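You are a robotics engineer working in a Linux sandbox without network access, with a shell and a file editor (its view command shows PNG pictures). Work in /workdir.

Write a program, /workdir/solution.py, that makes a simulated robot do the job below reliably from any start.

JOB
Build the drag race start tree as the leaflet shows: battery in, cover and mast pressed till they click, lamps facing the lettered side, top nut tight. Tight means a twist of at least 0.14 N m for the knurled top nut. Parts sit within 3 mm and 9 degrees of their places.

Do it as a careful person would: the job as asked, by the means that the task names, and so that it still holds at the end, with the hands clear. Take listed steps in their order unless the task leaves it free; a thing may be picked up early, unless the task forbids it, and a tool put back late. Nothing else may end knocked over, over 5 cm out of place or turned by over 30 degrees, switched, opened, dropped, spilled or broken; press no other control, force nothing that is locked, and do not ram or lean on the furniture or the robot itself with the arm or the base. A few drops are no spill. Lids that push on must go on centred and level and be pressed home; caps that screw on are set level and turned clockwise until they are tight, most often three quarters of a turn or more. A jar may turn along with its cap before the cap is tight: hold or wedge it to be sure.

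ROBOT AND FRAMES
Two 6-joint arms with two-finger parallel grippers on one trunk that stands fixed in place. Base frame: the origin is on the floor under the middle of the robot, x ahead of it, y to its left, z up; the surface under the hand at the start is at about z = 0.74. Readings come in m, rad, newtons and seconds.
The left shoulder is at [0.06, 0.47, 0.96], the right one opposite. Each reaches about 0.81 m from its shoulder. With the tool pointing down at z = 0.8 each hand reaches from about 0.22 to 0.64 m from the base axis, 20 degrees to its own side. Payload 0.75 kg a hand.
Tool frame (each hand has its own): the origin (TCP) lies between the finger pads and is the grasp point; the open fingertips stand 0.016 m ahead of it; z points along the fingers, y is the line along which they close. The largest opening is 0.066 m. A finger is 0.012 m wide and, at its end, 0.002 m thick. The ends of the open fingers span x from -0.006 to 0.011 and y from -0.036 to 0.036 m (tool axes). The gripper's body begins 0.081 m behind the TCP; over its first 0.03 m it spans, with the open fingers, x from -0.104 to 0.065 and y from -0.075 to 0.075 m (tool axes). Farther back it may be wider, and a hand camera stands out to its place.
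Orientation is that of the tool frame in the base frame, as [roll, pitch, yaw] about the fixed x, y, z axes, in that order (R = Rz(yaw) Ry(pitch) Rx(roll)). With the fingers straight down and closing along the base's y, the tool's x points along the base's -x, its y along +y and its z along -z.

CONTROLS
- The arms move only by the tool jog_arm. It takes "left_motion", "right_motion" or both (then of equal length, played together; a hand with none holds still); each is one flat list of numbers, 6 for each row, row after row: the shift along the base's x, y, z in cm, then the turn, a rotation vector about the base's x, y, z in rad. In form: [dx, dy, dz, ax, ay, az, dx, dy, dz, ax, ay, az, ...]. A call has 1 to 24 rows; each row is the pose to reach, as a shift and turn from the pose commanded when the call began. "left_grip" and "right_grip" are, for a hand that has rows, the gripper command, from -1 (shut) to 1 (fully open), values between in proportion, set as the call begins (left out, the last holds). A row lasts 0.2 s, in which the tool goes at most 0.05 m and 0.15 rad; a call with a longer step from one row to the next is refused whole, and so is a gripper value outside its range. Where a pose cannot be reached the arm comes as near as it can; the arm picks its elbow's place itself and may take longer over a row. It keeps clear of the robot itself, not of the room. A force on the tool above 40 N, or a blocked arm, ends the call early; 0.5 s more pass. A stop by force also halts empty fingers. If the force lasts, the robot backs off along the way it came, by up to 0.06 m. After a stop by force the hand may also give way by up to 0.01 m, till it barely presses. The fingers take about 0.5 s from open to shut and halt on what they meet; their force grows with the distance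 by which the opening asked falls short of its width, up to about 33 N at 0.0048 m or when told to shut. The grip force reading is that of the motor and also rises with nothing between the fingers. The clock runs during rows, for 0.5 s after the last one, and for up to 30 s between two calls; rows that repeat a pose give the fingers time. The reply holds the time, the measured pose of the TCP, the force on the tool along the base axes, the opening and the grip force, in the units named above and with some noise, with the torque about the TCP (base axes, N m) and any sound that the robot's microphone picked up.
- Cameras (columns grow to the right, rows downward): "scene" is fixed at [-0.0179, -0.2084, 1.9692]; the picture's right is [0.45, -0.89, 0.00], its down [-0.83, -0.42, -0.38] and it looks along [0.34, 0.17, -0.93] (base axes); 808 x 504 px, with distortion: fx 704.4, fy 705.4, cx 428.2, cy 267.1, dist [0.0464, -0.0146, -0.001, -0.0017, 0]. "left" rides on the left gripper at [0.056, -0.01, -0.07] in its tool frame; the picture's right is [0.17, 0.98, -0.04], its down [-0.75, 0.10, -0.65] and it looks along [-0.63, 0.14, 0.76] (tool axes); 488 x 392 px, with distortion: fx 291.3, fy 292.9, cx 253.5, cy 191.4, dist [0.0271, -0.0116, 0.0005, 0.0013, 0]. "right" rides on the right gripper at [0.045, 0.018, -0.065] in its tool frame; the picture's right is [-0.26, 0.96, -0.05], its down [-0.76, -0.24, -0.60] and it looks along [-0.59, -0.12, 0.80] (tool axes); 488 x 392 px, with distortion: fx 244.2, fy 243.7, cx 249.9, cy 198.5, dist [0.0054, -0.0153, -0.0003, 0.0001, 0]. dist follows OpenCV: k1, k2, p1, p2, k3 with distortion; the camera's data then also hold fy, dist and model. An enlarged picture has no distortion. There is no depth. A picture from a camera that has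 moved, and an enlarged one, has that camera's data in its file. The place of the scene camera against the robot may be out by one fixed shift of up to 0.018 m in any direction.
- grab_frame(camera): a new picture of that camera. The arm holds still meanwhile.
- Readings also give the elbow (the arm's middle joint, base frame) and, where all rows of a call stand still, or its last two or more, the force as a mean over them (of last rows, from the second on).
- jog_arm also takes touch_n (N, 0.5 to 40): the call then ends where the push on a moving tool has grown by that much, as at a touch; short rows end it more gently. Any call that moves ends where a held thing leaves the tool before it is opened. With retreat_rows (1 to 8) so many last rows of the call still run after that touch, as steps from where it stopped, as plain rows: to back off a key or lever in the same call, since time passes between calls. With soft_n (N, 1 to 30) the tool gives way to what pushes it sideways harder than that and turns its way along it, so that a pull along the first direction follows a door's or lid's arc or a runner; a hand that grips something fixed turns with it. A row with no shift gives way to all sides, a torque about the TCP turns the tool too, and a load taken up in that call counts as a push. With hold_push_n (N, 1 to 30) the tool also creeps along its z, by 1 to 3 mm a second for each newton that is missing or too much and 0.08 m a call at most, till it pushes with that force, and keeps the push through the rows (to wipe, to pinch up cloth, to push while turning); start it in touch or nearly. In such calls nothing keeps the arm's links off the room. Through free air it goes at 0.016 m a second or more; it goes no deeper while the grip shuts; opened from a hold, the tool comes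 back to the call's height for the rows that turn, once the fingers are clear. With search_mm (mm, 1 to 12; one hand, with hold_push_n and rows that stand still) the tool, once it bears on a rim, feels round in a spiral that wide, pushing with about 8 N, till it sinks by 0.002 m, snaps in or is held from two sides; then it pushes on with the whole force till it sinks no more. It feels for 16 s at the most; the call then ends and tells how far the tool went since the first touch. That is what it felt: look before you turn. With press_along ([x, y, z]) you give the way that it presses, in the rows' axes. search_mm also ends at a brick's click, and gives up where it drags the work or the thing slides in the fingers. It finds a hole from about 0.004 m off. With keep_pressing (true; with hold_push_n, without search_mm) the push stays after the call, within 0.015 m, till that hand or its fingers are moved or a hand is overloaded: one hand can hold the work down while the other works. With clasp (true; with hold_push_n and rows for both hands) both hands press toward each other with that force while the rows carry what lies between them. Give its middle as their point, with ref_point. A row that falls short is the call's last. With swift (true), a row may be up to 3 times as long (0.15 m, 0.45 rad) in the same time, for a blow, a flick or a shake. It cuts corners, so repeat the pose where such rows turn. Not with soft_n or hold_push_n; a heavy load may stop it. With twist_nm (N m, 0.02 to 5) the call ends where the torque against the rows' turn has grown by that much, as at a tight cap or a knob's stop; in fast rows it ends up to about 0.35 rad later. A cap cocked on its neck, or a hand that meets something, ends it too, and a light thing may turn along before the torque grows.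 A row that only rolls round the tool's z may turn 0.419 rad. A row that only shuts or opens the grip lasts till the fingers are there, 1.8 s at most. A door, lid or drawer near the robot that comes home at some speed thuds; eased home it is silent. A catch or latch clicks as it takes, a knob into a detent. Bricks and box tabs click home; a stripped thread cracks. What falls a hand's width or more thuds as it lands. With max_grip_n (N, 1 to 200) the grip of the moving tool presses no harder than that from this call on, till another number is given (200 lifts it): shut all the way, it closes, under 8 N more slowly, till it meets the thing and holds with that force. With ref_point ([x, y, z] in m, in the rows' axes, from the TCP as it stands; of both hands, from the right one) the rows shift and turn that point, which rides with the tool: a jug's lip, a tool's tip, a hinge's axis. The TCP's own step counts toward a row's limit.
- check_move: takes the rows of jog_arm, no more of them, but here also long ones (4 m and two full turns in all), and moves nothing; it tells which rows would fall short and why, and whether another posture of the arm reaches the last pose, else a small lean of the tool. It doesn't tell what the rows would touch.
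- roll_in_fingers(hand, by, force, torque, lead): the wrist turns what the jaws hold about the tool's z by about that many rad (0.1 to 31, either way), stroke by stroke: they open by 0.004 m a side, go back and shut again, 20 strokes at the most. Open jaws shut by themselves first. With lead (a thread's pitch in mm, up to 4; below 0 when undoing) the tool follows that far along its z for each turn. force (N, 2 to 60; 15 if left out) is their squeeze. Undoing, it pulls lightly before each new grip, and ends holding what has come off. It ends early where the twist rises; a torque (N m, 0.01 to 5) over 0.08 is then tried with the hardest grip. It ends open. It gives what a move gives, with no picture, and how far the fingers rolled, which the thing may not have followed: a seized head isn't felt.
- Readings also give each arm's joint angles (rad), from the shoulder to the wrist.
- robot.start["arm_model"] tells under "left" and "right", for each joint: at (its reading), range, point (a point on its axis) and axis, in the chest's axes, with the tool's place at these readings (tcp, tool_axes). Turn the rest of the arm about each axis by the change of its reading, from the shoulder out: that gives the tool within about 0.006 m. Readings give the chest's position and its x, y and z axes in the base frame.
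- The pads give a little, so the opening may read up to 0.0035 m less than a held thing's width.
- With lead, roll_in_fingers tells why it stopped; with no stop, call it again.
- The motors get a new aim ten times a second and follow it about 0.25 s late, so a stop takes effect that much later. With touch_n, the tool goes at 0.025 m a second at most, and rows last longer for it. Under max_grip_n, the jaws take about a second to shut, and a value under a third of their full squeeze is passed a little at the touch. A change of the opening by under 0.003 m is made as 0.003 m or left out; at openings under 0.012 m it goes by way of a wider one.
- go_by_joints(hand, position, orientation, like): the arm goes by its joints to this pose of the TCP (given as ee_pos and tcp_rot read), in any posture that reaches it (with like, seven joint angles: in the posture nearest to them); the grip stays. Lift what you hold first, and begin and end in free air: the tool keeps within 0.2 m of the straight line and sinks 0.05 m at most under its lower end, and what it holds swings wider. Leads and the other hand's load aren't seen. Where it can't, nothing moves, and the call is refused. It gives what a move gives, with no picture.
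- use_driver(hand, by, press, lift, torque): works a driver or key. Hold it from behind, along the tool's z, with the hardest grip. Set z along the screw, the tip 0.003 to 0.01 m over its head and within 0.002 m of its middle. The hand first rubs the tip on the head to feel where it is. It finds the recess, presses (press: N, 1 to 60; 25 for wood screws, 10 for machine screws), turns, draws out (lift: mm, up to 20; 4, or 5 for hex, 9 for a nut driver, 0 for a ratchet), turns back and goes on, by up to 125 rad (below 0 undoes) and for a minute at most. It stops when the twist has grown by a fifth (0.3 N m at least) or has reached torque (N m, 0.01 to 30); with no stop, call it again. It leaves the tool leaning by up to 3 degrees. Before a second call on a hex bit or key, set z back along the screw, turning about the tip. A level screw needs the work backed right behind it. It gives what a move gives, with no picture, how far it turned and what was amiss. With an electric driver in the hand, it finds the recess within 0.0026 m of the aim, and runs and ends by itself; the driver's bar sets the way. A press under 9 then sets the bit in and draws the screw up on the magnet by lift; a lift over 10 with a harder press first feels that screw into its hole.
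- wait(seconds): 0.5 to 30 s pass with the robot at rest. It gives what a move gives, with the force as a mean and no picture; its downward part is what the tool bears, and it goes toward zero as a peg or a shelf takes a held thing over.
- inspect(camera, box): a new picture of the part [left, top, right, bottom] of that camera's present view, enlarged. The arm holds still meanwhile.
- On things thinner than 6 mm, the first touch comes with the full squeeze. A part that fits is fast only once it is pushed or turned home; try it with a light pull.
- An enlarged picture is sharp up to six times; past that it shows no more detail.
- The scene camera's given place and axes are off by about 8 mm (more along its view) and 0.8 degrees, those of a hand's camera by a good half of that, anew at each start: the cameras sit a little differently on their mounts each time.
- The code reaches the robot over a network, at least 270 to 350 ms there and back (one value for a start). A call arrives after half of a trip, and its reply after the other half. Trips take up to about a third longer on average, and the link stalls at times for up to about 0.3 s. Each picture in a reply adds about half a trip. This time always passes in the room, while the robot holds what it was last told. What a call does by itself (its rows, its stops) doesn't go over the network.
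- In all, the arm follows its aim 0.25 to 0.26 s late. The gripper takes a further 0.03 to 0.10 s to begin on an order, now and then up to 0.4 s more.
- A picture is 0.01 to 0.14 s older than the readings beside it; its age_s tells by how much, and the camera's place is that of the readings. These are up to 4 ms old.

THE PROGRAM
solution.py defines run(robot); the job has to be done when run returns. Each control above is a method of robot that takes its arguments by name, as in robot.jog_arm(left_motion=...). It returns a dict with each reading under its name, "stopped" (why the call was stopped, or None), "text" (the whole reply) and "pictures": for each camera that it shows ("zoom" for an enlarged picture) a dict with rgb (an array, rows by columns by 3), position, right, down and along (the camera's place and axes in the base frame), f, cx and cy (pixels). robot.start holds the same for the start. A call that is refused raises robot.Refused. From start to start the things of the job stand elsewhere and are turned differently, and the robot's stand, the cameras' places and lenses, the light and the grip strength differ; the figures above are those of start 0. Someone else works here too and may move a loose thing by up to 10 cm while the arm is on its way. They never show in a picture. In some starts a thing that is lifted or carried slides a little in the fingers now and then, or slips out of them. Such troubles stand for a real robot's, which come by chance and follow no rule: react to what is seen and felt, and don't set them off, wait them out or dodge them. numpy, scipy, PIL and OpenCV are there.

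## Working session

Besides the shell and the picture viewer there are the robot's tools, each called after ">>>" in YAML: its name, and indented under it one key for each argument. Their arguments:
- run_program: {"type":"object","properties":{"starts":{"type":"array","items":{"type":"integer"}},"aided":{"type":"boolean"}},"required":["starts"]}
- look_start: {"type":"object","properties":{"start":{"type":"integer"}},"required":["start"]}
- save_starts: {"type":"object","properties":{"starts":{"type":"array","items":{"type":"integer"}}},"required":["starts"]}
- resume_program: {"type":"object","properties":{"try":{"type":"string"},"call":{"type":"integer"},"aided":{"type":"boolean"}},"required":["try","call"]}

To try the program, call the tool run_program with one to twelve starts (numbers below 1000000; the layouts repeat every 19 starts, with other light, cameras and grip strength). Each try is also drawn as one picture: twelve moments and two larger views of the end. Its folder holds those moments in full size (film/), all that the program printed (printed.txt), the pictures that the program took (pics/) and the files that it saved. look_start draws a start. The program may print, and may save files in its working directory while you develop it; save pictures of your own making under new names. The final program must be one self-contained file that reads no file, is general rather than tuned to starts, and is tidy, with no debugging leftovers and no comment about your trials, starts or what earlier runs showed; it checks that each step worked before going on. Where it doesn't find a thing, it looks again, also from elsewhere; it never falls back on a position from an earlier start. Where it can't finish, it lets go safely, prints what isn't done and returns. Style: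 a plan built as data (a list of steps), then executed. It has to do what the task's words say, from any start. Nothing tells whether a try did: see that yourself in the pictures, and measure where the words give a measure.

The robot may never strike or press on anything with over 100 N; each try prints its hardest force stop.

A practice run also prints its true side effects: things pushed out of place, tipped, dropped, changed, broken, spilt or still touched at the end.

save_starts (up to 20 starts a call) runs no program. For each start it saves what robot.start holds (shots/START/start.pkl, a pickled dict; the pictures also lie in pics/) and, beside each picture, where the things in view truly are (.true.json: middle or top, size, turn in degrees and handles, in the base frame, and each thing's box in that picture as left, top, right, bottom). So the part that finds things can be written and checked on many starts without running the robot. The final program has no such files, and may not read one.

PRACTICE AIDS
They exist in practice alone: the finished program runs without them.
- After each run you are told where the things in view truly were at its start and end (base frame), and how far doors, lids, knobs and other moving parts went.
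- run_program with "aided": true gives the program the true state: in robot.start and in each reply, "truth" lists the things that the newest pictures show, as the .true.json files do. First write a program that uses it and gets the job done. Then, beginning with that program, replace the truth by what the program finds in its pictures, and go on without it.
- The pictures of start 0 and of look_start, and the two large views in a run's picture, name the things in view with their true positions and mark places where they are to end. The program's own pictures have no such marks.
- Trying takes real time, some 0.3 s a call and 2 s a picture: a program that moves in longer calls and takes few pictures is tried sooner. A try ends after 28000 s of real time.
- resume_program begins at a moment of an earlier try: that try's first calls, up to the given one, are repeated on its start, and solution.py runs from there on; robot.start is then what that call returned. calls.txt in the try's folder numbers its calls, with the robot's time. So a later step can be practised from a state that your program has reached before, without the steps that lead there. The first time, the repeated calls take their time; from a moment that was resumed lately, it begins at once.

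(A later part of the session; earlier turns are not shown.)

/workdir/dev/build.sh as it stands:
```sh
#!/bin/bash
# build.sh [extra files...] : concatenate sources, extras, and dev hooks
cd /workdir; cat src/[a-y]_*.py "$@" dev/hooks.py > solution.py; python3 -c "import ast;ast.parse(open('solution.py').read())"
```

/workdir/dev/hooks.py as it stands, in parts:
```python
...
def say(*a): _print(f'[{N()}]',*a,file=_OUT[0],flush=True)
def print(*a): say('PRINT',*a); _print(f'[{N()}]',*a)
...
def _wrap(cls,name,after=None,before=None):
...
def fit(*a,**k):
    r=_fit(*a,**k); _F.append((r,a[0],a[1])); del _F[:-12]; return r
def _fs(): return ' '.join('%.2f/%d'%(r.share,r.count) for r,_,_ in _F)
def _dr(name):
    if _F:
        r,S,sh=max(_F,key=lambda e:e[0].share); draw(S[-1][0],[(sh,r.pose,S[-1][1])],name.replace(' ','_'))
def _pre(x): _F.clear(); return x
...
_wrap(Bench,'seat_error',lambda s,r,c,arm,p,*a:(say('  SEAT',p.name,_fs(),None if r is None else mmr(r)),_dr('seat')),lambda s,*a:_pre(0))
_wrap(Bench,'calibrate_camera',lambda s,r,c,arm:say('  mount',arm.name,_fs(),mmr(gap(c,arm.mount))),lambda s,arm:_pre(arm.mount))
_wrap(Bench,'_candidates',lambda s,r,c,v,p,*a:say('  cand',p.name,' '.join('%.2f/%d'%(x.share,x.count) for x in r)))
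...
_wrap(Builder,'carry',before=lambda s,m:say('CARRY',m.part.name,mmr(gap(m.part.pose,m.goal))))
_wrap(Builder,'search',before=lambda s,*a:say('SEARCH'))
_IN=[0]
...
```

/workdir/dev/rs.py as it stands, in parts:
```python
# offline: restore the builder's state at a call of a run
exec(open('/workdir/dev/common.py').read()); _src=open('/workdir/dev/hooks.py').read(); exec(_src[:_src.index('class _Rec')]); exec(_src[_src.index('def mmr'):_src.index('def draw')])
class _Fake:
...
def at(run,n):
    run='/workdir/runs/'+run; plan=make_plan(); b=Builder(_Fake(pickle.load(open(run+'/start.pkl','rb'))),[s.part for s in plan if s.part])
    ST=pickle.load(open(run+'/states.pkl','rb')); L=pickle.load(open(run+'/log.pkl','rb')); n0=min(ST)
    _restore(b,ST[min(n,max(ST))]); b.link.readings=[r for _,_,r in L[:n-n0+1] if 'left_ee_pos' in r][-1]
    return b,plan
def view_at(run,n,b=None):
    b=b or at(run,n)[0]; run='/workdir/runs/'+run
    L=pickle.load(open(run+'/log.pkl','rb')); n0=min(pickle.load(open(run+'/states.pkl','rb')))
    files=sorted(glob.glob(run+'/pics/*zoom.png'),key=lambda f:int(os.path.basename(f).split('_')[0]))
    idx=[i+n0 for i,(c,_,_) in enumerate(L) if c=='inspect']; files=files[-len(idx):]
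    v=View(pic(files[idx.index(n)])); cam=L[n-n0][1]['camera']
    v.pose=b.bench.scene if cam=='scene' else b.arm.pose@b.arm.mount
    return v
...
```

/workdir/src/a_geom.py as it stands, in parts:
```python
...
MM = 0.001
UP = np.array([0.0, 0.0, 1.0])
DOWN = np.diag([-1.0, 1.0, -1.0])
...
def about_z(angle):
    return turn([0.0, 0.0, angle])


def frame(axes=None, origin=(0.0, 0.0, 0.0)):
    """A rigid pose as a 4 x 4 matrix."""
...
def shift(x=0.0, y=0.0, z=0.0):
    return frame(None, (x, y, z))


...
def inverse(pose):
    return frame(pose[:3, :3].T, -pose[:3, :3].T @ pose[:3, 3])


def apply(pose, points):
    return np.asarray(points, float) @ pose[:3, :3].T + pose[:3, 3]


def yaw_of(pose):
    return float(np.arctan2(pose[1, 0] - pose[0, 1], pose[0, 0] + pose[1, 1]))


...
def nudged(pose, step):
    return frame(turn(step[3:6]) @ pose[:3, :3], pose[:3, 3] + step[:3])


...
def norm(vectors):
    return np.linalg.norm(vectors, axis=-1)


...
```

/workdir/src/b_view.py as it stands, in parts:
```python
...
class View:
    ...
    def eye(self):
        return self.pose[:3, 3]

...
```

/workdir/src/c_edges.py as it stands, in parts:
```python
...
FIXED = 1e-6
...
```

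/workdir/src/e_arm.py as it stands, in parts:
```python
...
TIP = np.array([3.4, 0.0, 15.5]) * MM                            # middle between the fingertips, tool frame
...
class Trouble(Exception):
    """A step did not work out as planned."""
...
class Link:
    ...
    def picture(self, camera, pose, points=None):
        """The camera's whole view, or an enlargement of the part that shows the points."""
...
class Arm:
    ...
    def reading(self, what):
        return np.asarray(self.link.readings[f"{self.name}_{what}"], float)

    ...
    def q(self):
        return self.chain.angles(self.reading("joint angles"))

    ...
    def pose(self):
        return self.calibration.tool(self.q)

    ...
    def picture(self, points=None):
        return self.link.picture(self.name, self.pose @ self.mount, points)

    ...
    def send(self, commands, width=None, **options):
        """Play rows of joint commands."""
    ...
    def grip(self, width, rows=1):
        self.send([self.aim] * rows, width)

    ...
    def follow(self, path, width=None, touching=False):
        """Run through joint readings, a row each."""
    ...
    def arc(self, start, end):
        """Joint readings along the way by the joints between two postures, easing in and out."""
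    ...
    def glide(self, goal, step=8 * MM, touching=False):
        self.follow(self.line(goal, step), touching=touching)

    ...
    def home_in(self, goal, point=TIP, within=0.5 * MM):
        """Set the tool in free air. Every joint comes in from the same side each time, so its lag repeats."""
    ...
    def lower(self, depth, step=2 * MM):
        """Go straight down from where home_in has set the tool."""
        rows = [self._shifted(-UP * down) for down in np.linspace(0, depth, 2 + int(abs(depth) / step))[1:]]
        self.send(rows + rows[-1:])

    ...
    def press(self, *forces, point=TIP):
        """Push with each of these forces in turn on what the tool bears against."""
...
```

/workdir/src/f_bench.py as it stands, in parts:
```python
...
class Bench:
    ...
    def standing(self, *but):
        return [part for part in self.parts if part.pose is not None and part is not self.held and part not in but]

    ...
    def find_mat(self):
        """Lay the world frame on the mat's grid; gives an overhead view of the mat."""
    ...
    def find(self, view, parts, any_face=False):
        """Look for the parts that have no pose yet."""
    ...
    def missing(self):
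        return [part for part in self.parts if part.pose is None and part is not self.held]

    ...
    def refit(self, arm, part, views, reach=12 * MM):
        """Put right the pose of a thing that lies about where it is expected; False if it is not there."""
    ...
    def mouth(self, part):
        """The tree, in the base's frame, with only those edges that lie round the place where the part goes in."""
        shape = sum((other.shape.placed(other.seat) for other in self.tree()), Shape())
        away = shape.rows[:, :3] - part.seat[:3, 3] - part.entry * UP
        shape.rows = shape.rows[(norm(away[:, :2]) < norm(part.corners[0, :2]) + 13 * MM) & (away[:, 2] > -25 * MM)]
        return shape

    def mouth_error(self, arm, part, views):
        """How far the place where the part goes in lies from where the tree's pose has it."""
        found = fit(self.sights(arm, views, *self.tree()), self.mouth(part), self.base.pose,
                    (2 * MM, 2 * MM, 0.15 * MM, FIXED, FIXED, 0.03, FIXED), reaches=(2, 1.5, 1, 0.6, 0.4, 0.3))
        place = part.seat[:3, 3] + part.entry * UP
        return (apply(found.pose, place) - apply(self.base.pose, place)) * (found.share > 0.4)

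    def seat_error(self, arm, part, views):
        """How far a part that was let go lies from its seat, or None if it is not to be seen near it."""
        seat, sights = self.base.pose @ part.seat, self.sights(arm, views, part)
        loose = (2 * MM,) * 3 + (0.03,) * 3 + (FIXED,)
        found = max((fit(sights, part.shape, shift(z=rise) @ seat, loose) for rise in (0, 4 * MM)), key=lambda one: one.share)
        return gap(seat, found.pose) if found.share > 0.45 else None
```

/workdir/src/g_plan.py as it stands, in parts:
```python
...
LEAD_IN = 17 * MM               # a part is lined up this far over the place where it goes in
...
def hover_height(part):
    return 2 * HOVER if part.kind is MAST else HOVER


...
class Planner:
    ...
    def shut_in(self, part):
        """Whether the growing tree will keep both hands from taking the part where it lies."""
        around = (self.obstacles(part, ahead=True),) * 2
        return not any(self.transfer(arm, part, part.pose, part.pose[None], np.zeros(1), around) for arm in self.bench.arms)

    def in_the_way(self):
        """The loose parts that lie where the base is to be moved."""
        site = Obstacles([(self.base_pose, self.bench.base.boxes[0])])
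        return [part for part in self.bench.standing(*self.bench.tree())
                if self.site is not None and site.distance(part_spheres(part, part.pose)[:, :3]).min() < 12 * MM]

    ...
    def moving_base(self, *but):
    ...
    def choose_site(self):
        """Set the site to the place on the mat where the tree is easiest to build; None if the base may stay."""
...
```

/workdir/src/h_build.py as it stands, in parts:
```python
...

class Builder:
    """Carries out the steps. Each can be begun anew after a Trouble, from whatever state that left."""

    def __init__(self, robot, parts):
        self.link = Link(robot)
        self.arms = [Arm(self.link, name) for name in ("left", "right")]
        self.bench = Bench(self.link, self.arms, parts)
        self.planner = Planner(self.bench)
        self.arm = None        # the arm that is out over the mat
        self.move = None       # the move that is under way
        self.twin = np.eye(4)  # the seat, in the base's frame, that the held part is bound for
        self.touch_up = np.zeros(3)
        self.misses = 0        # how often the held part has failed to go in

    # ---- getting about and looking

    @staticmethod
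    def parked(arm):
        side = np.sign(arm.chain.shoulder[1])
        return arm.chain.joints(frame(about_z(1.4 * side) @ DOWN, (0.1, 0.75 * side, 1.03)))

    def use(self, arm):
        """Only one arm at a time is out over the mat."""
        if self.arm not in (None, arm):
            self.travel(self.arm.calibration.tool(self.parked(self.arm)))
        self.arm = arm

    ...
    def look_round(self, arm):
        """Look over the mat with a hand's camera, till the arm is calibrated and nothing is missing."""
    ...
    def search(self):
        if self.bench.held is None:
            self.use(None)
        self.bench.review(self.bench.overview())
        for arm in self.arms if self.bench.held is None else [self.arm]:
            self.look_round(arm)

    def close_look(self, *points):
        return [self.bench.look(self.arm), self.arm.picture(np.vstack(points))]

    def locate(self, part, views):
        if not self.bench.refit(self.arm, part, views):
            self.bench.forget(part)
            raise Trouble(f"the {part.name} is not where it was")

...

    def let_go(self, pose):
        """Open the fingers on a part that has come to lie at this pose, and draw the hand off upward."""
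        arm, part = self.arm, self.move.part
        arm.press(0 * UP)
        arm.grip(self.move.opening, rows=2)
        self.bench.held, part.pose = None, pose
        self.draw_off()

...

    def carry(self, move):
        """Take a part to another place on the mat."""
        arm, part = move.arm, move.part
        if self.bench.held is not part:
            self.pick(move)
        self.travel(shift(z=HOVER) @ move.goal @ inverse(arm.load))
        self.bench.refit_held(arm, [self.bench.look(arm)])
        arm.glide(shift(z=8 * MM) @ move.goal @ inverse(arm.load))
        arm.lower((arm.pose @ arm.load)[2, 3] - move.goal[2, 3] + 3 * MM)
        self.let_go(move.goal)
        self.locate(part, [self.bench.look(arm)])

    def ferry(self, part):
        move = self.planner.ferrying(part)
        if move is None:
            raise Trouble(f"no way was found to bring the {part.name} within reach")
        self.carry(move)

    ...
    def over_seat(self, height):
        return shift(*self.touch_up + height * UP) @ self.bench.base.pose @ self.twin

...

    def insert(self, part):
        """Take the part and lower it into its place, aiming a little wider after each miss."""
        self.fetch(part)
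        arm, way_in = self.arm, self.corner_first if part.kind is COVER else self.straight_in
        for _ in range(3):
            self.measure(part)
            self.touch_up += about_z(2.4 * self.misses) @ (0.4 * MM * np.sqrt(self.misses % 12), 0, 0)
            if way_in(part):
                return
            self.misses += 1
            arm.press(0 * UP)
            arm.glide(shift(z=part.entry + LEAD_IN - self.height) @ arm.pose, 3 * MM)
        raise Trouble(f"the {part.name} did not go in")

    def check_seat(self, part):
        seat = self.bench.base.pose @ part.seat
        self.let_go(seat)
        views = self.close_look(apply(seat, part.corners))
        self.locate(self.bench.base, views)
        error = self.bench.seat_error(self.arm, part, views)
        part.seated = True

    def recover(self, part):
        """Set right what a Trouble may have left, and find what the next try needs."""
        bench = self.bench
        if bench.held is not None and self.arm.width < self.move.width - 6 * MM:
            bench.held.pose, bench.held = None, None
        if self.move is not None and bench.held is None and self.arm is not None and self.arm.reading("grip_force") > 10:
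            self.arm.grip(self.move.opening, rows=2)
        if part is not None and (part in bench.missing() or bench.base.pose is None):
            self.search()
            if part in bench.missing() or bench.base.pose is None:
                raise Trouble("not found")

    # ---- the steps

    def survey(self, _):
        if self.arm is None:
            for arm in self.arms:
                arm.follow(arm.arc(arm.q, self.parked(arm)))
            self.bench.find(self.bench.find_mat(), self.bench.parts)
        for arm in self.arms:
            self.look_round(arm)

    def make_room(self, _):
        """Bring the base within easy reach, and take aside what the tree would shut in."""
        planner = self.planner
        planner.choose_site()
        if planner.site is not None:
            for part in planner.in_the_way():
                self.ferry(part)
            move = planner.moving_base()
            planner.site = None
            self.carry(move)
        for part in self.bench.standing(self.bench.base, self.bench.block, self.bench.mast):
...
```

>>> resume_program:
  try: "012_start1"
  call: 97

```text
start 1: the program ran to its end; ended at 474 s after 112 calls; force stops 0; side effects: tree cover is still touched; picture: runs/022_start1/film.png
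truly, at the start (base frame, m): start tree base middle [0.464, -0.212, 0.768], turned 68.0 degrees; block battery middle [0.264, -0.178, 0.758], turned 173.0 degrees; red lamp pod middle [0.488, -0.027, 0.759], turned -131.0 degrees; green lamp pod middle [0.364, -0.122, 0.759], turned 171.0 degrees; amber lamp pod middle [0.426, 0.048, 0.759], turned -131.0 degrees; amber lamp pod middle [0.307, 0.054, 0.759], turned -141.0 degrees; amber lamp pod middle [0.3, -0.055, 0.759], turned -66.0 degrees; white lamp pod middle [0.353, -0.307, 0.759], turned -1.0 degrees; battery cover middle [0.348, -0.202, 0.76], turned -29.0 degrees; square mast middle [0.429, -0.354, 0.833], turned -100.0 degrees; knurled top nut middle [0.364, -0.024, 0.759], turned 11.0 degrees; boxed car middle [0.328, -0.501, 0.762], turned -68.0 degrees; start tree leaflet middle [0.636, -0.24, 0.88], turned -99.0 degrees; flat teal box left side middle [0.346, -0.666, 0.749], turned to 0.0 degrees (shut 90.0, open 0.0); flat teal box left back ear middle [0.435, -0.682, 0.749], turned to 0.0 degrees (shut 90.0, open 0.0); flat teal box left lid wing middle [0.521, -0.706, 0.749], turned to 0.0 degrees (shut 90.0, open 0.0)
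truly, at the end (base frame, m): start tree base middle [0.464, -0.212, 0.768], turned 68.0 degrees; block battery middle [0.479, -0.174, 0.776], turned 68.0 degrees; red lamp pod middle [0.488, -0.027, 0.759], turned -131.0 degrees; green lamp pod middle [0.364, -0.122, 0.759], turned 171.0 degrees; amber lamp pod middle [0.426, 0.048, 0.759], turned -131.0 degrees; amber lamp pod middle [0.307, 0.054, 0.759], turned -141.0 degrees; amber lamp pod middle [0.3, -0.055, 0.759], turned -66.0 degrees; white lamp pod middle [0.353, -0.307, 0.759], turned -1.0 degrees; battery cover middle [0.479, -0.175, 0.78], turned 68.0 degrees; square mast middle [0.429, -0.354, 0.833], turned -100.0 degrees; knurled top nut middle [0.364, -0.024, 0.759], turned 11.0 degrees; start tree leaflet middle [0.636, -0.24, 0.88], turned -99.0 degrees; boxed car middle [0.328, -0.501, 0.762], turned -68.0 degrees; model workshop leaflet middle [0.824, -0.396, 0.88], turned 80.0 degrees
truly, parts that move: flat teal box left side turns from 90 (shut) to 0 (open) degrees: 0 at the start, 0 to 0 on the way, 0 at the end; flat teal box left back ear turns from 90 (shut) to 0 (open) degrees: 0 at the start, 0 to 0 on the way, 0 at the end; flat teal box left lid wing turns from 90 (shut) to 0 (open) degrees: 0 at the start, 0 to 0 on the way, 0 at the end
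[209] END real 304 s cpu 7 s pics 16
```

```bash
cd /workdir && dev/tr | cut -c1-200 | grep -v -e learn -e held -e 'press 0' -e mouth | sed 's/ w 3.*//'
```

```text
[102] refit base True 0.85/293 [0.1 -0. 0. -0. 0. -0.1]
[105] home_in 2 calls [-0. 0.5 -0. -0.1 0.1 -0.2]
[106] lower [0.5 -1.9 5.6 6.3 2.3 -0.6] F [1.7 -0.6 2.9]
[107] glide [-0.3 0.2 5.5 6.3 2.5 -1.] F [-3.4 -5.4 1.8]
[108] lower [-0.3 -0.4 4.4 6.1 2.6 -1.] F [-3.6 -4.9 5.9]
[109] glide [0.4 0.4 1.3 0.1 0.1 -0.1] F [-10.1 -7.7 5.3]
[109] RESULT 0 True [0. 0. 0.]
[114] refit base True 0.80/322 [-0. 0. 0. -0. -0. 0.]
[117] home_in 2 calls [-0.5 -0.3 -1.7 -0.1 0.1 0.1]
[118] lower [0.7 1.7 6.6 -5. 4.6 0.1] F [1.7 0.2 3.1]
[119] glide [-1.4 -0.3 6.1 -4.6 4.1 -0.] F [17.1 9.8 -5.4]
[120] lower [-1.5 -0.4 5.8 -4.6 4. -0.] F [8.8 5.8 -3.7]
[121] glide [-1. 0.3 0.9 -0.2 -0.1 0.1] F [9. 6.7 0.]
[121] RESULT 1 True [-0. 0. 0.]
[126] refit base True 0.86/291 [-0.4 -0.2 0. -0. 0. 0.1]
[132] home_in 5 calls [-0.1 -0.5 1. -0.2 0. -0.1]
[133] lower [-1.5 2.1 5.5 -6.5 -2.1 -0.1] F [1.5 0.4 2.1]
[134] glide [-0.8 -0.8 4.7 -6.5 -2. 0.3] F [11.6 10.1 -3.3]
[135] lower [0.3 -1.2 4.7 -6.4 -2.1 0.1] F [4.3 6.1 -2.3]
[136] glide [-0.1 0. 0.9 -0.1 -0. 0.2] F [9.6 7.2 -0.1]
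[136] RESULT 2 True [-0. -0. 0.]
[141] refit base True 0.82/322 [-0. -0. 0. -0. 0. 0.1]
[148] home_in 6 calls [0.2 0.1 -0.1 -0. 0.3 -0.2]
[149] lower [-3. -2.1 6.8 4.9 -4.2 -0.3] F [-0.5 -1.6 3.4]
[150] lower [-2.9 -1.4 5.4 5. -4.2 -0.4] F [0.1 -0.7 3.5]
[151] glide [-0.8 0. 3.5 4.5 -3.7 -0.1] F [-13.4 -9.2 3.5]
[152] lower [-0.6 0.2 3.2 4.5 -3.7 -0.1] F [-12.3 -7.1 5.6]
[153] glide [-0.4 0.1 1. -0.3 0.1 0.] F [-12.9 -8.5 3.7]
[153] RESULT 3 True [0. 0. 0.]
[158] refit base True 0.86/289 [-0. 0. 0. -0. 0. -0.1]
[161] home_in 2 calls [0.2 0.2 1.2 0.3 0. 0.2]
[162] lower [0.1 -1.6 6.4 6.5 2.4 -0.1] F [-0.3 -0.5 2.5]
[163] glide [-0.9 0.4 6.1 6.5 2.3 -0.4] F [-5.9 -6.4 2.3]
[164] lower [-0.9 0.4 5.6 6.5 2.3 -0.4] F [-3.4 -4. 3.1]
[165] glide [-0.6 0.4 0.6 0.2 0.2 0.1] F [-8.8 -7.2 4.]
[165] RESULT 4 True [-0.8 0. 0.]
[170] refit base True 0.75/317 [-0. 0. 0. 0. -0. 0.1]
[177] home_in 6 calls [0. -0.6 -0.6 -0.1 -0. 0.3]
[178] lower [1.7 0.5 5.8 -5.1 4.6 0.3] F [0.1 -0.5 2.9]
[179] glide [-1.5 0.1 4.5 -4.6 4.3 0.] F [16.1 10.9 -5.7]
[180] lower [-1.2 0.4 4.3 -4.4 4. -0.1] F [15.6 9.4 -3.4]
[181] glide [-0.9 0.9 0.9 0.1 -0.3 -0.1] F [9.3 6.4 -0.5]
[181] RESULT 5 True [0.57 -0.57 0.]
[186] refit base True 0.75/322 [-0. -0. 0. 0. -0. 0.]
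[192] home_in 5 calls [-0. 0.3 0.2 -0.1 -0.1 -0.]
[193] lower [-2.3 1.8 5.9 -6.4 -2.1 -0.1] F [1.4 0.1 3.3]
[194] glide [-2.4 -0.5 5.3 -6.5 -2. 0.4] F [10.1 9.7 -3.6]
[195] lower [-2.4 -0.4 5.2 -6.4 -2.2 0.5] F [7.9 8.6 0.8]
[196] glide [-0.5 1.5 5. 0.4 -0.1 0.3] F [6.7 5.2 2.7]
[196] RESULT 6 False [0. 0.8 0.]
[201] refit base True 0.83/273 [0. -0. 0. -0. 0. -0.1]
[205] home_in 3 calls [-0.3 0.1 -0.6 0. 0.2 0.2]
[206] lower [-2.2 -1.2 5.8 5. -4.4 0.2] F [1.7 0.8 2.3]
[207] glide [0.2 0. 4.1 4.6 -3.9 0.1] F [-13.4 -7.4 2.9]
[208] lower [-0.2 0.2 3.1 4.6 -3.8 0.1] F [-8.9 -5.3 4.8]
[209] glide [0.8 0.3 1.3 0. 0.2 -0.2] F [-11.4 -8.4 4.]
[209] RESULT 7 True [-0.57 -0.57 0.]
[209] PRINT END real 304 s cpu 7 s pics 16
```

```bash
cd /workdir && python3 - <<'E'
s=open('src/h_build.py').read()
a=s.index('    def recover(self, part):')
s=s[:a]+'''    # ---- the nut

    def wind_back(self, part):
        """Let go of the nut, turn the wrist back and take hold again; gives the gap that is left under the nut."""
        arm, bench = self.arm, self.bench
        height = self.height
        arm.press(0 * UP)
        arm.grip(self.move.width + 20 * MM, rows=2)
        bench.held, part.pose = None, self.over_seat(height)
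        wound = np.r_[arm.q[:5], arm.chain.limits[5, 0] + 0.2]
        arm.follow(arm.arc(arm.q, wound))
        views = self.close_look(apply(bench.base.pose, bench.mouth(part).rows[:, :3]))
        self.locate(bench.base, views)
        self.touch_up = bench.mouth_error(arm, part, views)
        height = bench.height_on_mast(arm, part, views, self.over_seat(0), np.arange(0, 8, 2) * MM)
        if height is None:
            raise Trouble("the nut is not on the stud")
        part.pose = self.over_seat(height)
        tool = frame(about_z(yaw_of(arm.pose @ frame(DOWN))) @ DOWN, apply(part.pose, (TIP[2] + 6 * MM) * UP))
        arm.home_in(tool)
        arm.grip(0, rows=3)
        bench.held, arm.load = part, inverse(arm.pose) @ part.pose
        return height

'''+s[a:]
open('src/h_build.py','w').write(s)
s=open('src/f_bench.py').read()
a=s.index('    def seat_error(')
s=s[:a]+'''    def height_on_mast(self, arm, part, views, seat, guesses):
        """How high over its seat a part sits on the mast, or None if it is not seen there."""
        sights, loose = self.sights(arm, views, part), (0.1 * MM, 0.1 * MM, 3 * MM, FIXED, FIXED, 0.03, FIXED)
        found = max((fit(sights, part.shape, shift(z=rise) @ seat, loose) for rise in guesses), key=merit)
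        return found.pose[2, 3] - seat[2, 3] if found.share > 0.45 else None

'''+s[a:]
open('src/f_bench.py','w').write(s)
s=open('src/e_arm.py').read()
s+='''
    def roll(self, angle, step, **options):
        """Turn the wrist's last joint alone."""
        turns = np.r_[np.linspace(0, angle, 2 + int(abs(angle) / step))[1:], angle]
        self.send(self.aim + np.outer(turns, np.eye(6)[5]), **options)
'''
open('src/e_arm.py','w').write(s)
s=open('dev/hooks.py').read()
s=s.replace("_wrap(Bench,'calibrate_camera'","_wrap(Bench,'height_on_mast',lambda s,r,c,arm,p,*a:(say('  ONMAST',p.name,_fs(),None if r is None else round(r*1000,1)),_dr('onmast')),lambda s,*a:_pre(0))\n_wrap(Bench,'calibrate_camera'")
open('dev/hooks.py','w').write(s)
E
cat > dev/e2.py <<'E'
RESUME=('019_start1',519)
def experiment(b,plan):
    part=plan[-1].part
    arm=b.arm; bench=b.bench
    def tr(): say([(t['name'][-4:],t['centre'],t['yaw'],t.get('tilt')) for t in b.link.robot.truth if 'nut' in t['name'] or 'tree base' in t['name']])
    def st(): say('q6 %.3f'%arm.q[5],'T %.2f'%((arm.aim-arm.q)[5]*10.4),'M %.2f'%arm.reading('moment')[2],'Fz %.0f'%arm.reading('ft_force')[2])
    try:
        for stroke in range(8):
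            arm.press(-8*UP)
            arm.roll(arm.chain.limits[5,1]-0.2-arm.q[5],0.08,twist_nm=0.2); st()
            b.wind_back(part); tr()
    except Trouble as t: say(t)
    st(); arm.picture(); tr()
E
dev/build.sh dev/e2.py
```

```text
(no output)
```

>>> resume_program:
  try: "019_start1"
  call: 519
  aided: true

```text
start 1: the program ran to its end; ended at 1414 s after 100 calls; force stops 0; side effects: tree nut is still touched; picture: runs/023_start1/film.png
truly, at the start (base frame, m): start tree base middle [0.464, -0.212, 0.768], turned 68.0 degrees; block battery middle [0.264, -0.178, 0.758], turned 173.0 degrees; red lamp pod middle [0.488, -0.027, 0.759], turned -131.0 degrees; green lamp pod middle [0.364, -0.122, 0.759], turned 171.0 degrees; amber lamp pod middle [0.426, 0.048, 0.759], turned -131.0 degrees; amber lamp pod middle [0.307, 0.054, 0.759], turned -141.0 degrees; amber lamp pod middle [0.3, -0.055, 0.759], turned -66.0 degrees; white lamp pod middle [0.353, -0.307, 0.759], turned -1.0 degrees; battery cover middle [0.348, -0.202, 0.76], turned -29.0 degrees; square mast middle [0.429, -0.354, 0.833], turned -100.0 degrees; knurled top nut middle [0.364, -0.024, 0.759], turned 11.0 degrees; boxed car middle [0.328, -0.501, 0.762], turned -68.0 degrees; start tree leaflet middle [0.636, -0.24, 0.88], turned -99.0 degrees; flat teal box left side middle [0.346, -0.666, 0.749], turned to 0.0 degrees (shut 90.0, open 0.0); flat teal box left back ear middle [0.435, -0.682, 0.749], turned to 0.0 degrees (shut 90.0, open 0.0); flat teal box left lid wing middle [0.521, -0.706, 0.749], turned to 0.0 degrees (shut 90.0, open 0.0)
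truly, at the end (base frame, m): start tree base middle [0.464, -0.212, 0.768], turned 68.0 degrees; red lamp pod middle [0.456, -0.241, 0.797], turned 69.0 degrees; green lamp pod middle [0.456, -0.241, 0.818], turned 69.0 degrees; amber lamp pod middle [0.456, -0.241, 0.839], turned 68.0 degrees; amber lamp pod middle [0.456, -0.241, 0.881], turned 67.0 degrees; amber lamp pod middle [0.456, -0.241, 0.86], turned 67.0 degrees; white lamp pod middle [0.456, -0.241, 0.902], turned 67.0 degrees; battery cover middle [0.479, -0.175, 0.778], turned 69.0 degrees; knurled top nut middle [0.453, -0.24, 0.923], turned -35.0 degrees; start tree leaflet middle [0.636, -0.24, 0.88], turned -99.0 degrees; boxed car middle [0.328, -0.501, 0.762], turned -68.0 degrees; model workshop leaflet middle [0.824, -0.396, 0.88], turned 80.0 degrees
truly, parts that move: flat teal box left side turns from 90 (shut) to 0 (open) degrees: 0 at the start, 0 to 0 on the way, 0 at the end; flat teal box left back ear turns from 90 (shut) to 0 (open) degrees: 0 at the start, 0 to 0 on the way, 0 at the end; flat teal box left lid wing turns from 90 (shut) to 0 (open) degrees: 0 at the start, 0 to 0 on the way, 0 at the end
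[619] END real 534 s cpu 9 s pics 13
```

```bash
cd /workdir && dev/tr | cut -c1-250 | grep -v -e learn -e 'press' 
```

```text
[522] q6 2.848 T 0.06 M 0.10 Fz 13
[530] refit base True 0.55/1573 [-0.4 -0.6 -0. -0. 0. -0.3]
[530] mouth 0.89/316 [-0.2 0.2 -0.6]
[530] ONMAST nut 0.36/129 0.41/129 0.87/121 0.91/121 5.5
[532] home_in 2 calls [-0.3 0.2 0.8 -0.2 0.1 -0.1]
[533] [('base', [0.464, -0.212, 0.768], 68.0, 0), (' nut', [0.453, -0.239, 0.928], -180.0, 0)]
[538] q6 2.846 T 0.10 M 0.12 Fz 9
[546] refit base True 0.56/1568 [0.4 0.1 -0. -0. 0. -0.5]
[546] mouth 0.89/360 [-0.2 0.1 -0.5]
[546] ONMAST nut 0.28/108 0.42/131 0.92/126 0.92/126 4.7
[549] home_in 3 calls [-0.4 0.4 0.4 -0. 0.1 0.1]
[550] [('base', [0.464, -0.212, 0.768], 68.0, 0), (' nut', [0.453, -0.239, 0.927], -146.0, 0)]
[555] q6 2.851 T 0.07 M 0.16 Fz 13
[563] refit base True 0.57/1603 [-0.3 -0.2 -0. -0. 0. -0.]
[563] mouth 0.89/355 [-0.2 0.1 -0.5]
[563] ONMAST nut 0.38/131 0.52/131 0.95/129 0.95/129 3.7
[566] home_in 3 calls [0.3 -0.1 0.2 -0.1 -0.3 -0.1]
[567] [('base', [0.464, -0.212, 0.768], 68.0, 0), (' nut', [0.453, -0.24, 0.926], -113.0, 0)]
[572] q6 2.853 T 0.05 M 0.13 Fz 8
[580] refit base True 0.60/1550 [-0.3 -0.1 -0. -0. 0. 1.]
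[580] mouth 0.89/336 [-0.4 0.3 -0.5]
[580] ONMAST nut 0.51/129 0.94/129 0.94/129 0.94/129 2.8
[582] home_in 2 calls [-0.2 -0.3 1. -0.2 -0.2 -0.]
[583] [('base', [0.464, -0.212, 0.768], 68.0, 0), (' nut', [0.453, -0.24, 0.925], -80.0, 0)]
[588] q6 2.842 T 0.14 M 0.15 Fz 11
[596] refit base True 0.56/1560 [0.2 0.1 -0. -0. 0. -0.8]
[596] mouth 0.89/351 [-0.2 0.2 -0.5]
[596] ONMAST nut 0.57/129 0.96/129 0.96/129 0.26/126 1.9
[599] home_in 3 calls [-0.4 0.2 -1.4 -0. 0.1 0.1]
[600] [('base', [0.464, -0.212, 0.768], 68.0, 0), (' nut', [0.453, -0.24, 0.924], -46.0, 0)]
[605] q6 2.846 T 0.10 M 0.13 Fz 9
[613] refit base True 0.58/1551 [-0.3 -0.1 -0. -0. 0. 0.9]
[613] mouth 0.89/339 [-0.4 0.3 -0.5]
[613] ONMAST nut 0.92/131 0.92/131 0.92/131 0.23/122 1.0
[615] home_in 2 calls [0.3 -0.1 -0.2 0.1 0.1 -0.1]
[616] [('base', [0.464, -0.212, 0.768], 68.0, 0), (' nut', [0.453, -0.24, 0.923], -12.0, 0)]
[618] !jog_arm: stopped in row 7 (right hand): the torque grew by the amount asked; the commanded pose is now the measured one | stopped in row 7 (right hand): the torque grew by the amount asked; the commanded pose is now the measured one
[618] the right arm was stopped: stopped in row 7 (right hand): the torque grew by the amount asked; the commanded pose is now the measured one
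[618] q6 -2.381 T 0.00 M -0.34 Fz 2
[619] [('base', [0.464, -0.212, 0.768], 68.0, 0), (' nut', [0.453, -0.24, 0.923], -35.0, 0)]
[619] PRINT END real 534 s cpu 9 s pics 13
```

```bash
cd /workdir && cat > dev/e2.py <<'E'
RESUME=('023_start1',616)
def experiment(b,plan):
    part=plan[-1].part
    arm=b.arm; bench=b.bench
    def tr(): arm.picture(); say([(t['name'][-4:],t['centre'],t['yaw'],t.get('tilt')) for t in b.link.robot.truth if 'nut' in t['name'] or 'tree base' in t['name']])
    def st(): return '%.3f:%.2f'%(arm.q[5],arm.reading('moment')[2])
    arm.press(-8*UP)
    for k in range(4):
        o=[]
        for i in range(12): arm.roll(0.03,0.03); o.append(st())
        say(*o,'Fz',arm.reading('ft_force')[2],'T %.2f'%((arm.aim-arm.q)[5]*10.4)); tr()
    o=[]
    for i in range(24): arm.roll(-0.03,0.03); o.append(st())
    say(*o); tr()
E
dev/build.sh dev/e2.py
```

```text
(no output)
```

>>> resume_program:
  try: "023_start1"
  call: 616
  aided: true

```text
start 1: the program ran to its end; ended at 1517 s after 78 calls; force stops 0; side effects: tree nut is still touched; picture: runs/024_start1/film.png
truly, at the start (base frame, m): start tree base middle [0.464, -0.212, 0.768], turned 68.0 degrees; block battery middle [0.264, -0.178, 0.758], turned 173.0 degrees; red lamp pod middle [0.488, -0.027, 0.759], turned -131.0 degrees; green lamp pod middle [0.364, -0.122, 0.759], turned 171.0 degrees; amber lamp pod middle [0.426, 0.048, 0.759], turned -131.0 degrees; amber lamp pod middle [0.307, 0.054, 0.759], turned -141.0 degrees; amber lamp pod middle [0.3, -0.055, 0.759], turned -66.0 degrees; white lamp pod middle [0.353, -0.307, 0.759], turned -1.0 degrees; battery cover middle [0.348, -0.202, 0.76], turned -29.0 degrees; square mast middle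 [0.429, -0.354, 0.833], turned -100.0 degrees; knurled top nut middle [0.364, -0.024, 0.759], turned 11.0 degrees; boxed car middle [0.328, -0.501, 0.762], turned -68.0 degrees; start tree leaflet middle [0.636, -0.24, 0.88], turned -99.0 degrees; flat teal box left side middle [0.346, -0.666, 0.749], turned to 0.0 degrees (shut 90.0, open 0.0); flat teal box left back ear middle [0.435, -0.682, 0.749], turned to 0.0 degrees (shut 90.0, open 0.0); flat teal box left lid wing middle [0.521, -0.706, 0.749], turned to 0.0 degrees (shut 90.0, open 0.0)
truly, at the end (base frame, m): start tree base middle [0.443, -0.197, 0.768], turned 88.0 degrees; red lamp pod middle [0.446, -0.227, 0.797], turned 89.0 degrees; green lamp pod middle [0.446, -0.227, 0.818], turned 89.0 degrees; amber lamp pod middle [0.446, -0.227, 0.839], turned 88.0 degrees; amber lamp pod middle [0.446, -0.228, 0.881], turned 87.0 degrees; amber lamp pod middle [0.446, -0.228, 0.86], turned 87.0 degrees; white lamp pod middle [0.446, -0.228, 0.902], turned 87.0 degrees; battery cover middle [0.444, -0.157, 0.779], turned 89.0 degrees; knurled top nut middle [0.442, -0.228, 0.923], turned -10.0 degrees; start tree leaflet middle [0.636, -0.24, 0.88], turned -99.0 degrees; boxed car middle [0.328, -0.501, 0.762], turned -68.0 degrees; model workshop leaflet middle [0.824, -0.396, 0.88], turned 80.0 degrees
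truly, parts that move: flat teal box left side turns from 90 (shut) to 0 (open) degrees: 0 at the start, 0 to 0 on the way, 0 at the end; flat teal box left back ear turns from 90 (shut) to 0 (open) degrees: 0 at the start, 0 to 0 on the way, 0 at the end; flat teal box left lid wing turns from 90 (shut) to 0 (open) degrees: 0 at the start, 0 to 0 on the way, 0 at the end
[694] END real 372 s cpu 1 s pics 5
```

```bash
cd /workdir && dev/tr | cut -c1-350 | grep -v -e learn -e 'press' 
```

```text
[629] -2.833:0.19 -2.800:0.20 -2.767:0.22 -2.737:0.21 -2.706:0.24 -2.675:0.25 -2.643:0.29 -2.615:0.33 -2.587:0.30 -2.561:0.34 -2.533:0.35 -2.500:0.30 Fz 14.7 T 0.12
[630] [('base', [0.464, -0.212, 0.768], 68.0, 0), (' nut', [0.453, -0.24, 0.923], -32.0, 0)]
[642] -2.474:0.33 -2.437:0.32 -2.418:0.47 -2.388:0.45 -2.355:0.40 -2.324:0.38 -2.289:0.40 -2.254:0.20 -2.230:0.41 -2.210:0.55 -2.177:0.54 -2.149:0.56 Fz 7.9 T 0.21
[643] [('base', [0.464, -0.212, 0.768], 68.0, 0), (' nut', [0.452, -0.24, 0.923], -36.0, 0)]
[655] -2.121:0.50 -2.092:0.48 -2.057:0.52 -2.022:0.43 -1.989:0.21 -1.959:0.24 -1.928:0.27 -1.901:0.27 -1.870:0.36 -1.840:0.34 -1.814:0.43 -1.779:0.34 Fz 6.4 T 0.11
[656] [('base', [0.464, -0.213, 0.768], 67.0, 0), (' nut', [0.452, -0.24, 0.923], -37.0, 0)]
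[668] -1.751:0.37 -1.720:0.34 -1.690:0.39 -1.664:0.45 -1.627:0.25 -1.594:0.18 -1.568:0.28 -1.540:0.31 -1.509:0.27 -1.481:0.24 -1.444:0.31 -1.416:0.30 Fz 5.3 T 0.08
[669] [('base', [0.464, -0.213, 0.768], 67.0, 0), (' nut', [0.452, -0.24, 0.923], -37.0, 0)]
[693] -1.423:-0.26 -1.455:-0.23 -1.483:-0.31 -1.510:-0.31 -1.538:-0.36 -1.568:-0.37 -1.601:-0.32 -1.634:-0.29 -1.661:-0.31 -1.690:-0.41 -1.723:-0.41 -1.755:-0.24 -1.788:-0.19 -1.805:-0.31 -1.844:-0.23 -1.873:-0.23 -1.901:-0.25 -1.935:-0.23 -1.962:-0.23 -1.990:-0.16 -2.027:-0.18 -2.052:-0.24 -2.078:-0.35 -2.113:-0.38
[694] [('base', [0.443, -0.197, 0.768], 88.0, 0), (' nut', [0.442, -0.228, 0.923], -10.0, 1)]
[694] PRINT END real 372 s cpu 1 s pics 5
```

```bash
cd /workdir
python3 - <<'E'
s=open('/workdir/src/h_build.py').read()
a=s.index('    def check_seat(self, part):')
s=s[:a]+'''    def check_seat(self, part):
        """Let go of a part that has gone in, and see that it sits where it should."""
        arm, bench = self.arm, self.bench
        self.let_go(bench.base.pose @ part.seat, max(hover_height(part), part.entry - part.release))
        part.seated = True
        views = self.close_look(apply(part.pose, part.corners))
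        bench.refit(arm, bench.base, views)
        error = bench.seat_error(arm, part, views)
        if error is None or norm(error[:3]) > 2.5 * MM or norm(error[3:]) > 0.09:
            part.seated = False
            part.pose = None if error is None else nudged(part.pose, error)
            raise Trouble(f"the {part.name} does not sit in its place")
        self.misses = self.link.clicks = 0

    # ---- the nut

    def wind_back(self, part):
        """Let go of the nut, turn the wrist back, and take hold again with the wrist's axis on the stud."""
        arm, bench = self.arm, self.bench
        bench.held, part.pose = None, self.over_seat(self.height)
        arm.press(0 * UP)
        arm.grip(self.move.width + 20 * MM, rows=2)
        arm.follow(arm.arc(arm.q, np.r_[arm.q[:5], arm.chain.limits[5, 0] + 0.2]))
        views = self.close_look(apply(bench.base.pose, bench.mouth(part).rows[:, :3]))
        self.locate(bench.base, views)
        self.touch_up = bench.mouth_error(arm, part, views)
        height = bench.height_on_mast(arm, part, views, self.over_seat(0), np.arange(0, 8, 2) * MM)
        if height is None:
            raise Trouble("the nut is not on the stud")
        part.pose = self.over_seat(height)
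        arm.home_in(frame(about_z(yaw_of(arm.pose @ frame(DOWN))) @ DOWN, apply(part.pose, (TIP[2] + 5 * MM) * UP)))
        arm.grip(0, rows=3)
        bench.held, arm.load = part, inverse(arm.pose) @ part.pose

    def turn_nut(self):
        """One stroke of the wrist, bearing down so that the base stays put; gives the twist at which it ended."""
        arm, twists = self.arm, [0.0, 0.0]
        while arm.q[5] < arm.chain.limits[5, 1] - 0.4 and min(twists[-2:]) < FIRM_TWIST:
            if len(twists) == 2 or arm.reading("ft_force")[2] < 7:
                arm.press(-9 * UP)
            arm.roll(0.3 if twists[-1] < 0.08 else 0.06)
            self.moments.append(arm.reading("moment")[2])
            twists.append(self.moments[-1] - np.median(self.moments[:60]))
            if min(twists[-15:]) > 0.08:
                return np.mean(twists[-8:])
        return min(twists[-2:])

    # ---- after a mishap

    def recover(self, part):
        """Set right what a Trouble may have left, and find what the next try needs."""
        arm, bench = self.arm, self.bench
        if bench.held is not None:
            arm.grip(0, rows=2)
            if arm.width < self.move.width - 6 * MM:
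                bench.held.pose, bench.held = None, None
        if arm is not None and self.move is not None and bench.held is None:
            arm.grip(max(self.move.opening, arm.width + 4 * MM), rows=2)
        if bench.held not in (None, part):
            self.carry(self.move)
        needed = [bench.base, bench.mast, part] if part else bench.parts if self.surveyed else []
        if set(needed) & set(bench.missing()):
            self.search()
        for lost in set(needed) & set(bench.missing()):
            raise Trouble(f"the {lost.name} was not found")

    def finish(self):
        """Set down what is still in the hand, and take the hands clear."""
        if self.bench.held is not None:
            self.put_aside()
        self.use(None)

    # ---- the steps

    def survey(self, _):
        if self.arm is None:
            for arm in self.arms:
                arm.follow(arm.arc(arm.q, self.parked(arm)))
            self.bench.find(self.bench.find_mat(), self.bench.parts)
        for arm in self.arms:
            self.look_round(arm)
        self.surveyed = True

    def make_room(self, _):
        """Bring the base within easy reach, and take aside what the tree would shut in."""
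        planner = self.planner
        planner.choose_site()
        if planner.site is not None:
            for part in planner.in_the_way():
                self.ferry(part)
            move = planner.moving_base()
            planner.site = None
            self.carry(move)
        for part in self.bench.standing(self.bench.base, self.bench.block, self.bench.mast):
            if planner.shut_in(part):
                self.ferry(part)

    def lay_in(self, part):
        self.insert(part)
        self.arm.lower(self.height - part.release + 2 * MM, 5 * MM)
        if not part.release:
            self.arm.press(-6 * UP)
        self.check_seat(part)

    def click_in(self, part):
        self.insert(part)
        for force in (10, 18, 25, 31, 35):
            if not self.link.clicks:
                self.arm.press(-force * UP)
        if not self.link.clicks:
            self.back_out(part)
            raise Trouble(f"the {part.name} did not click")
        self.check_seat(part)

    def screw_on(self, part):
        self.insert(part)
        for _ in range(12):
            if self.turn_nut() > TIGHT_TWIST:
                return self.check_seat(part)
            self.wind_back(part)
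        raise Trouble("the nut does not get tight")
'''
s=s.replace('''            self.misses += 1
            arm.press(0 * UP)
            arm.glide(shift(z=part.entry + LEAD_IN - self.height) @ arm.pose, 3 * MM)
''','''            self.back_out(part)
''').replace('''    def insert(self, part):''','''    def back_out(self, part):
        self.misses += 1
        self.arm.press(0 * UP)
        self.arm.glide(shift(z=part.entry + LEAD_IN - self.height) @ self.arm.pose, 3 * MM)

    def insert(self, part):''').replace("        arm, way_in = self.arm, self.corner_first if","        way_in = self.corner_first if")
a=s.index('    def let_go(self, pose):'); b=s.index('    def carry(')
s=s[:a]+'''    def let_go(self, pose, rise):
        """Open the fingers on a part that has come to lie at this pose, and draw the hand off upward."""
        arm = self.arm
        arm.press(0 * UP)
        arm.grip(self.move.opening, rows=2)
        self.bench.held, self.move.part.pose = None, pose
        arm.glide(shift(z=rise) @ arm.pose, 6 * MM)

'''+s[b:]
s=s.replace("self.let_go(move.goal)","self.let_go(move.goal, hover_height(part))")
s=s.replace('''has failed to go in
''','''has failed to go in
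        self.moments = []      # the wrist's torque readings while it turns the nut; most are its own friction
        self.surveyed = False
''').replace('''class Builder:''','''FIRM_TWIST, TIGHT_TWIST = 0.2, 0.16      # N m on the nut: aimed at, and the least that is taken for tight


class Builder:''')
s=s.replace('''    def ferry(self, part):''','''    def put_aside(self):
        pass

    def ferry(self, part):''')
open('/workdir/src/h_build.py','w').write(s)
s=open('/workdir/src/e_arm.py').read()
a=s.index('    def roll(')
s=s[:a]+'''    def roll(self, angle):
        """Turn the wrist's last joint alone."""
        self.send(self.aim + np.outer(np.linspace(0, angle, 4)[1:], np.eye(6)[5]))
'''
open('/workdir/src/e_arm.py','w').write(s)
s=open('/workdir/src/i_run.py').read()
s=s.rstrip('\n')+'''
    try:
        builder.finish()
    except Trouble as trouble:
        print(f"The hands may not be clear: {trouble}")
'''
open('/workdir/src/i_run.py','w').write(s)
s=open('/workdir/dev/hooks.py').read()
s=s.replace("_wrap(Builder,'search'","_wrap(Builder,'turn_nut',lambda s,r,c:say('  TWIST %.2f'%r,'idle %.2f'%np.median(s.moments[:60] or [0]),np.array(s.moments[max(c,len(s.moments)-12):]) if r>0.08 else ''),lambda s:len(s.moments))\n_wrap(Builder,'search'")
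open('/workdir/dev/hooks.py','w').write(s)
E
dev/build.sh
```

```text
(no output)
```

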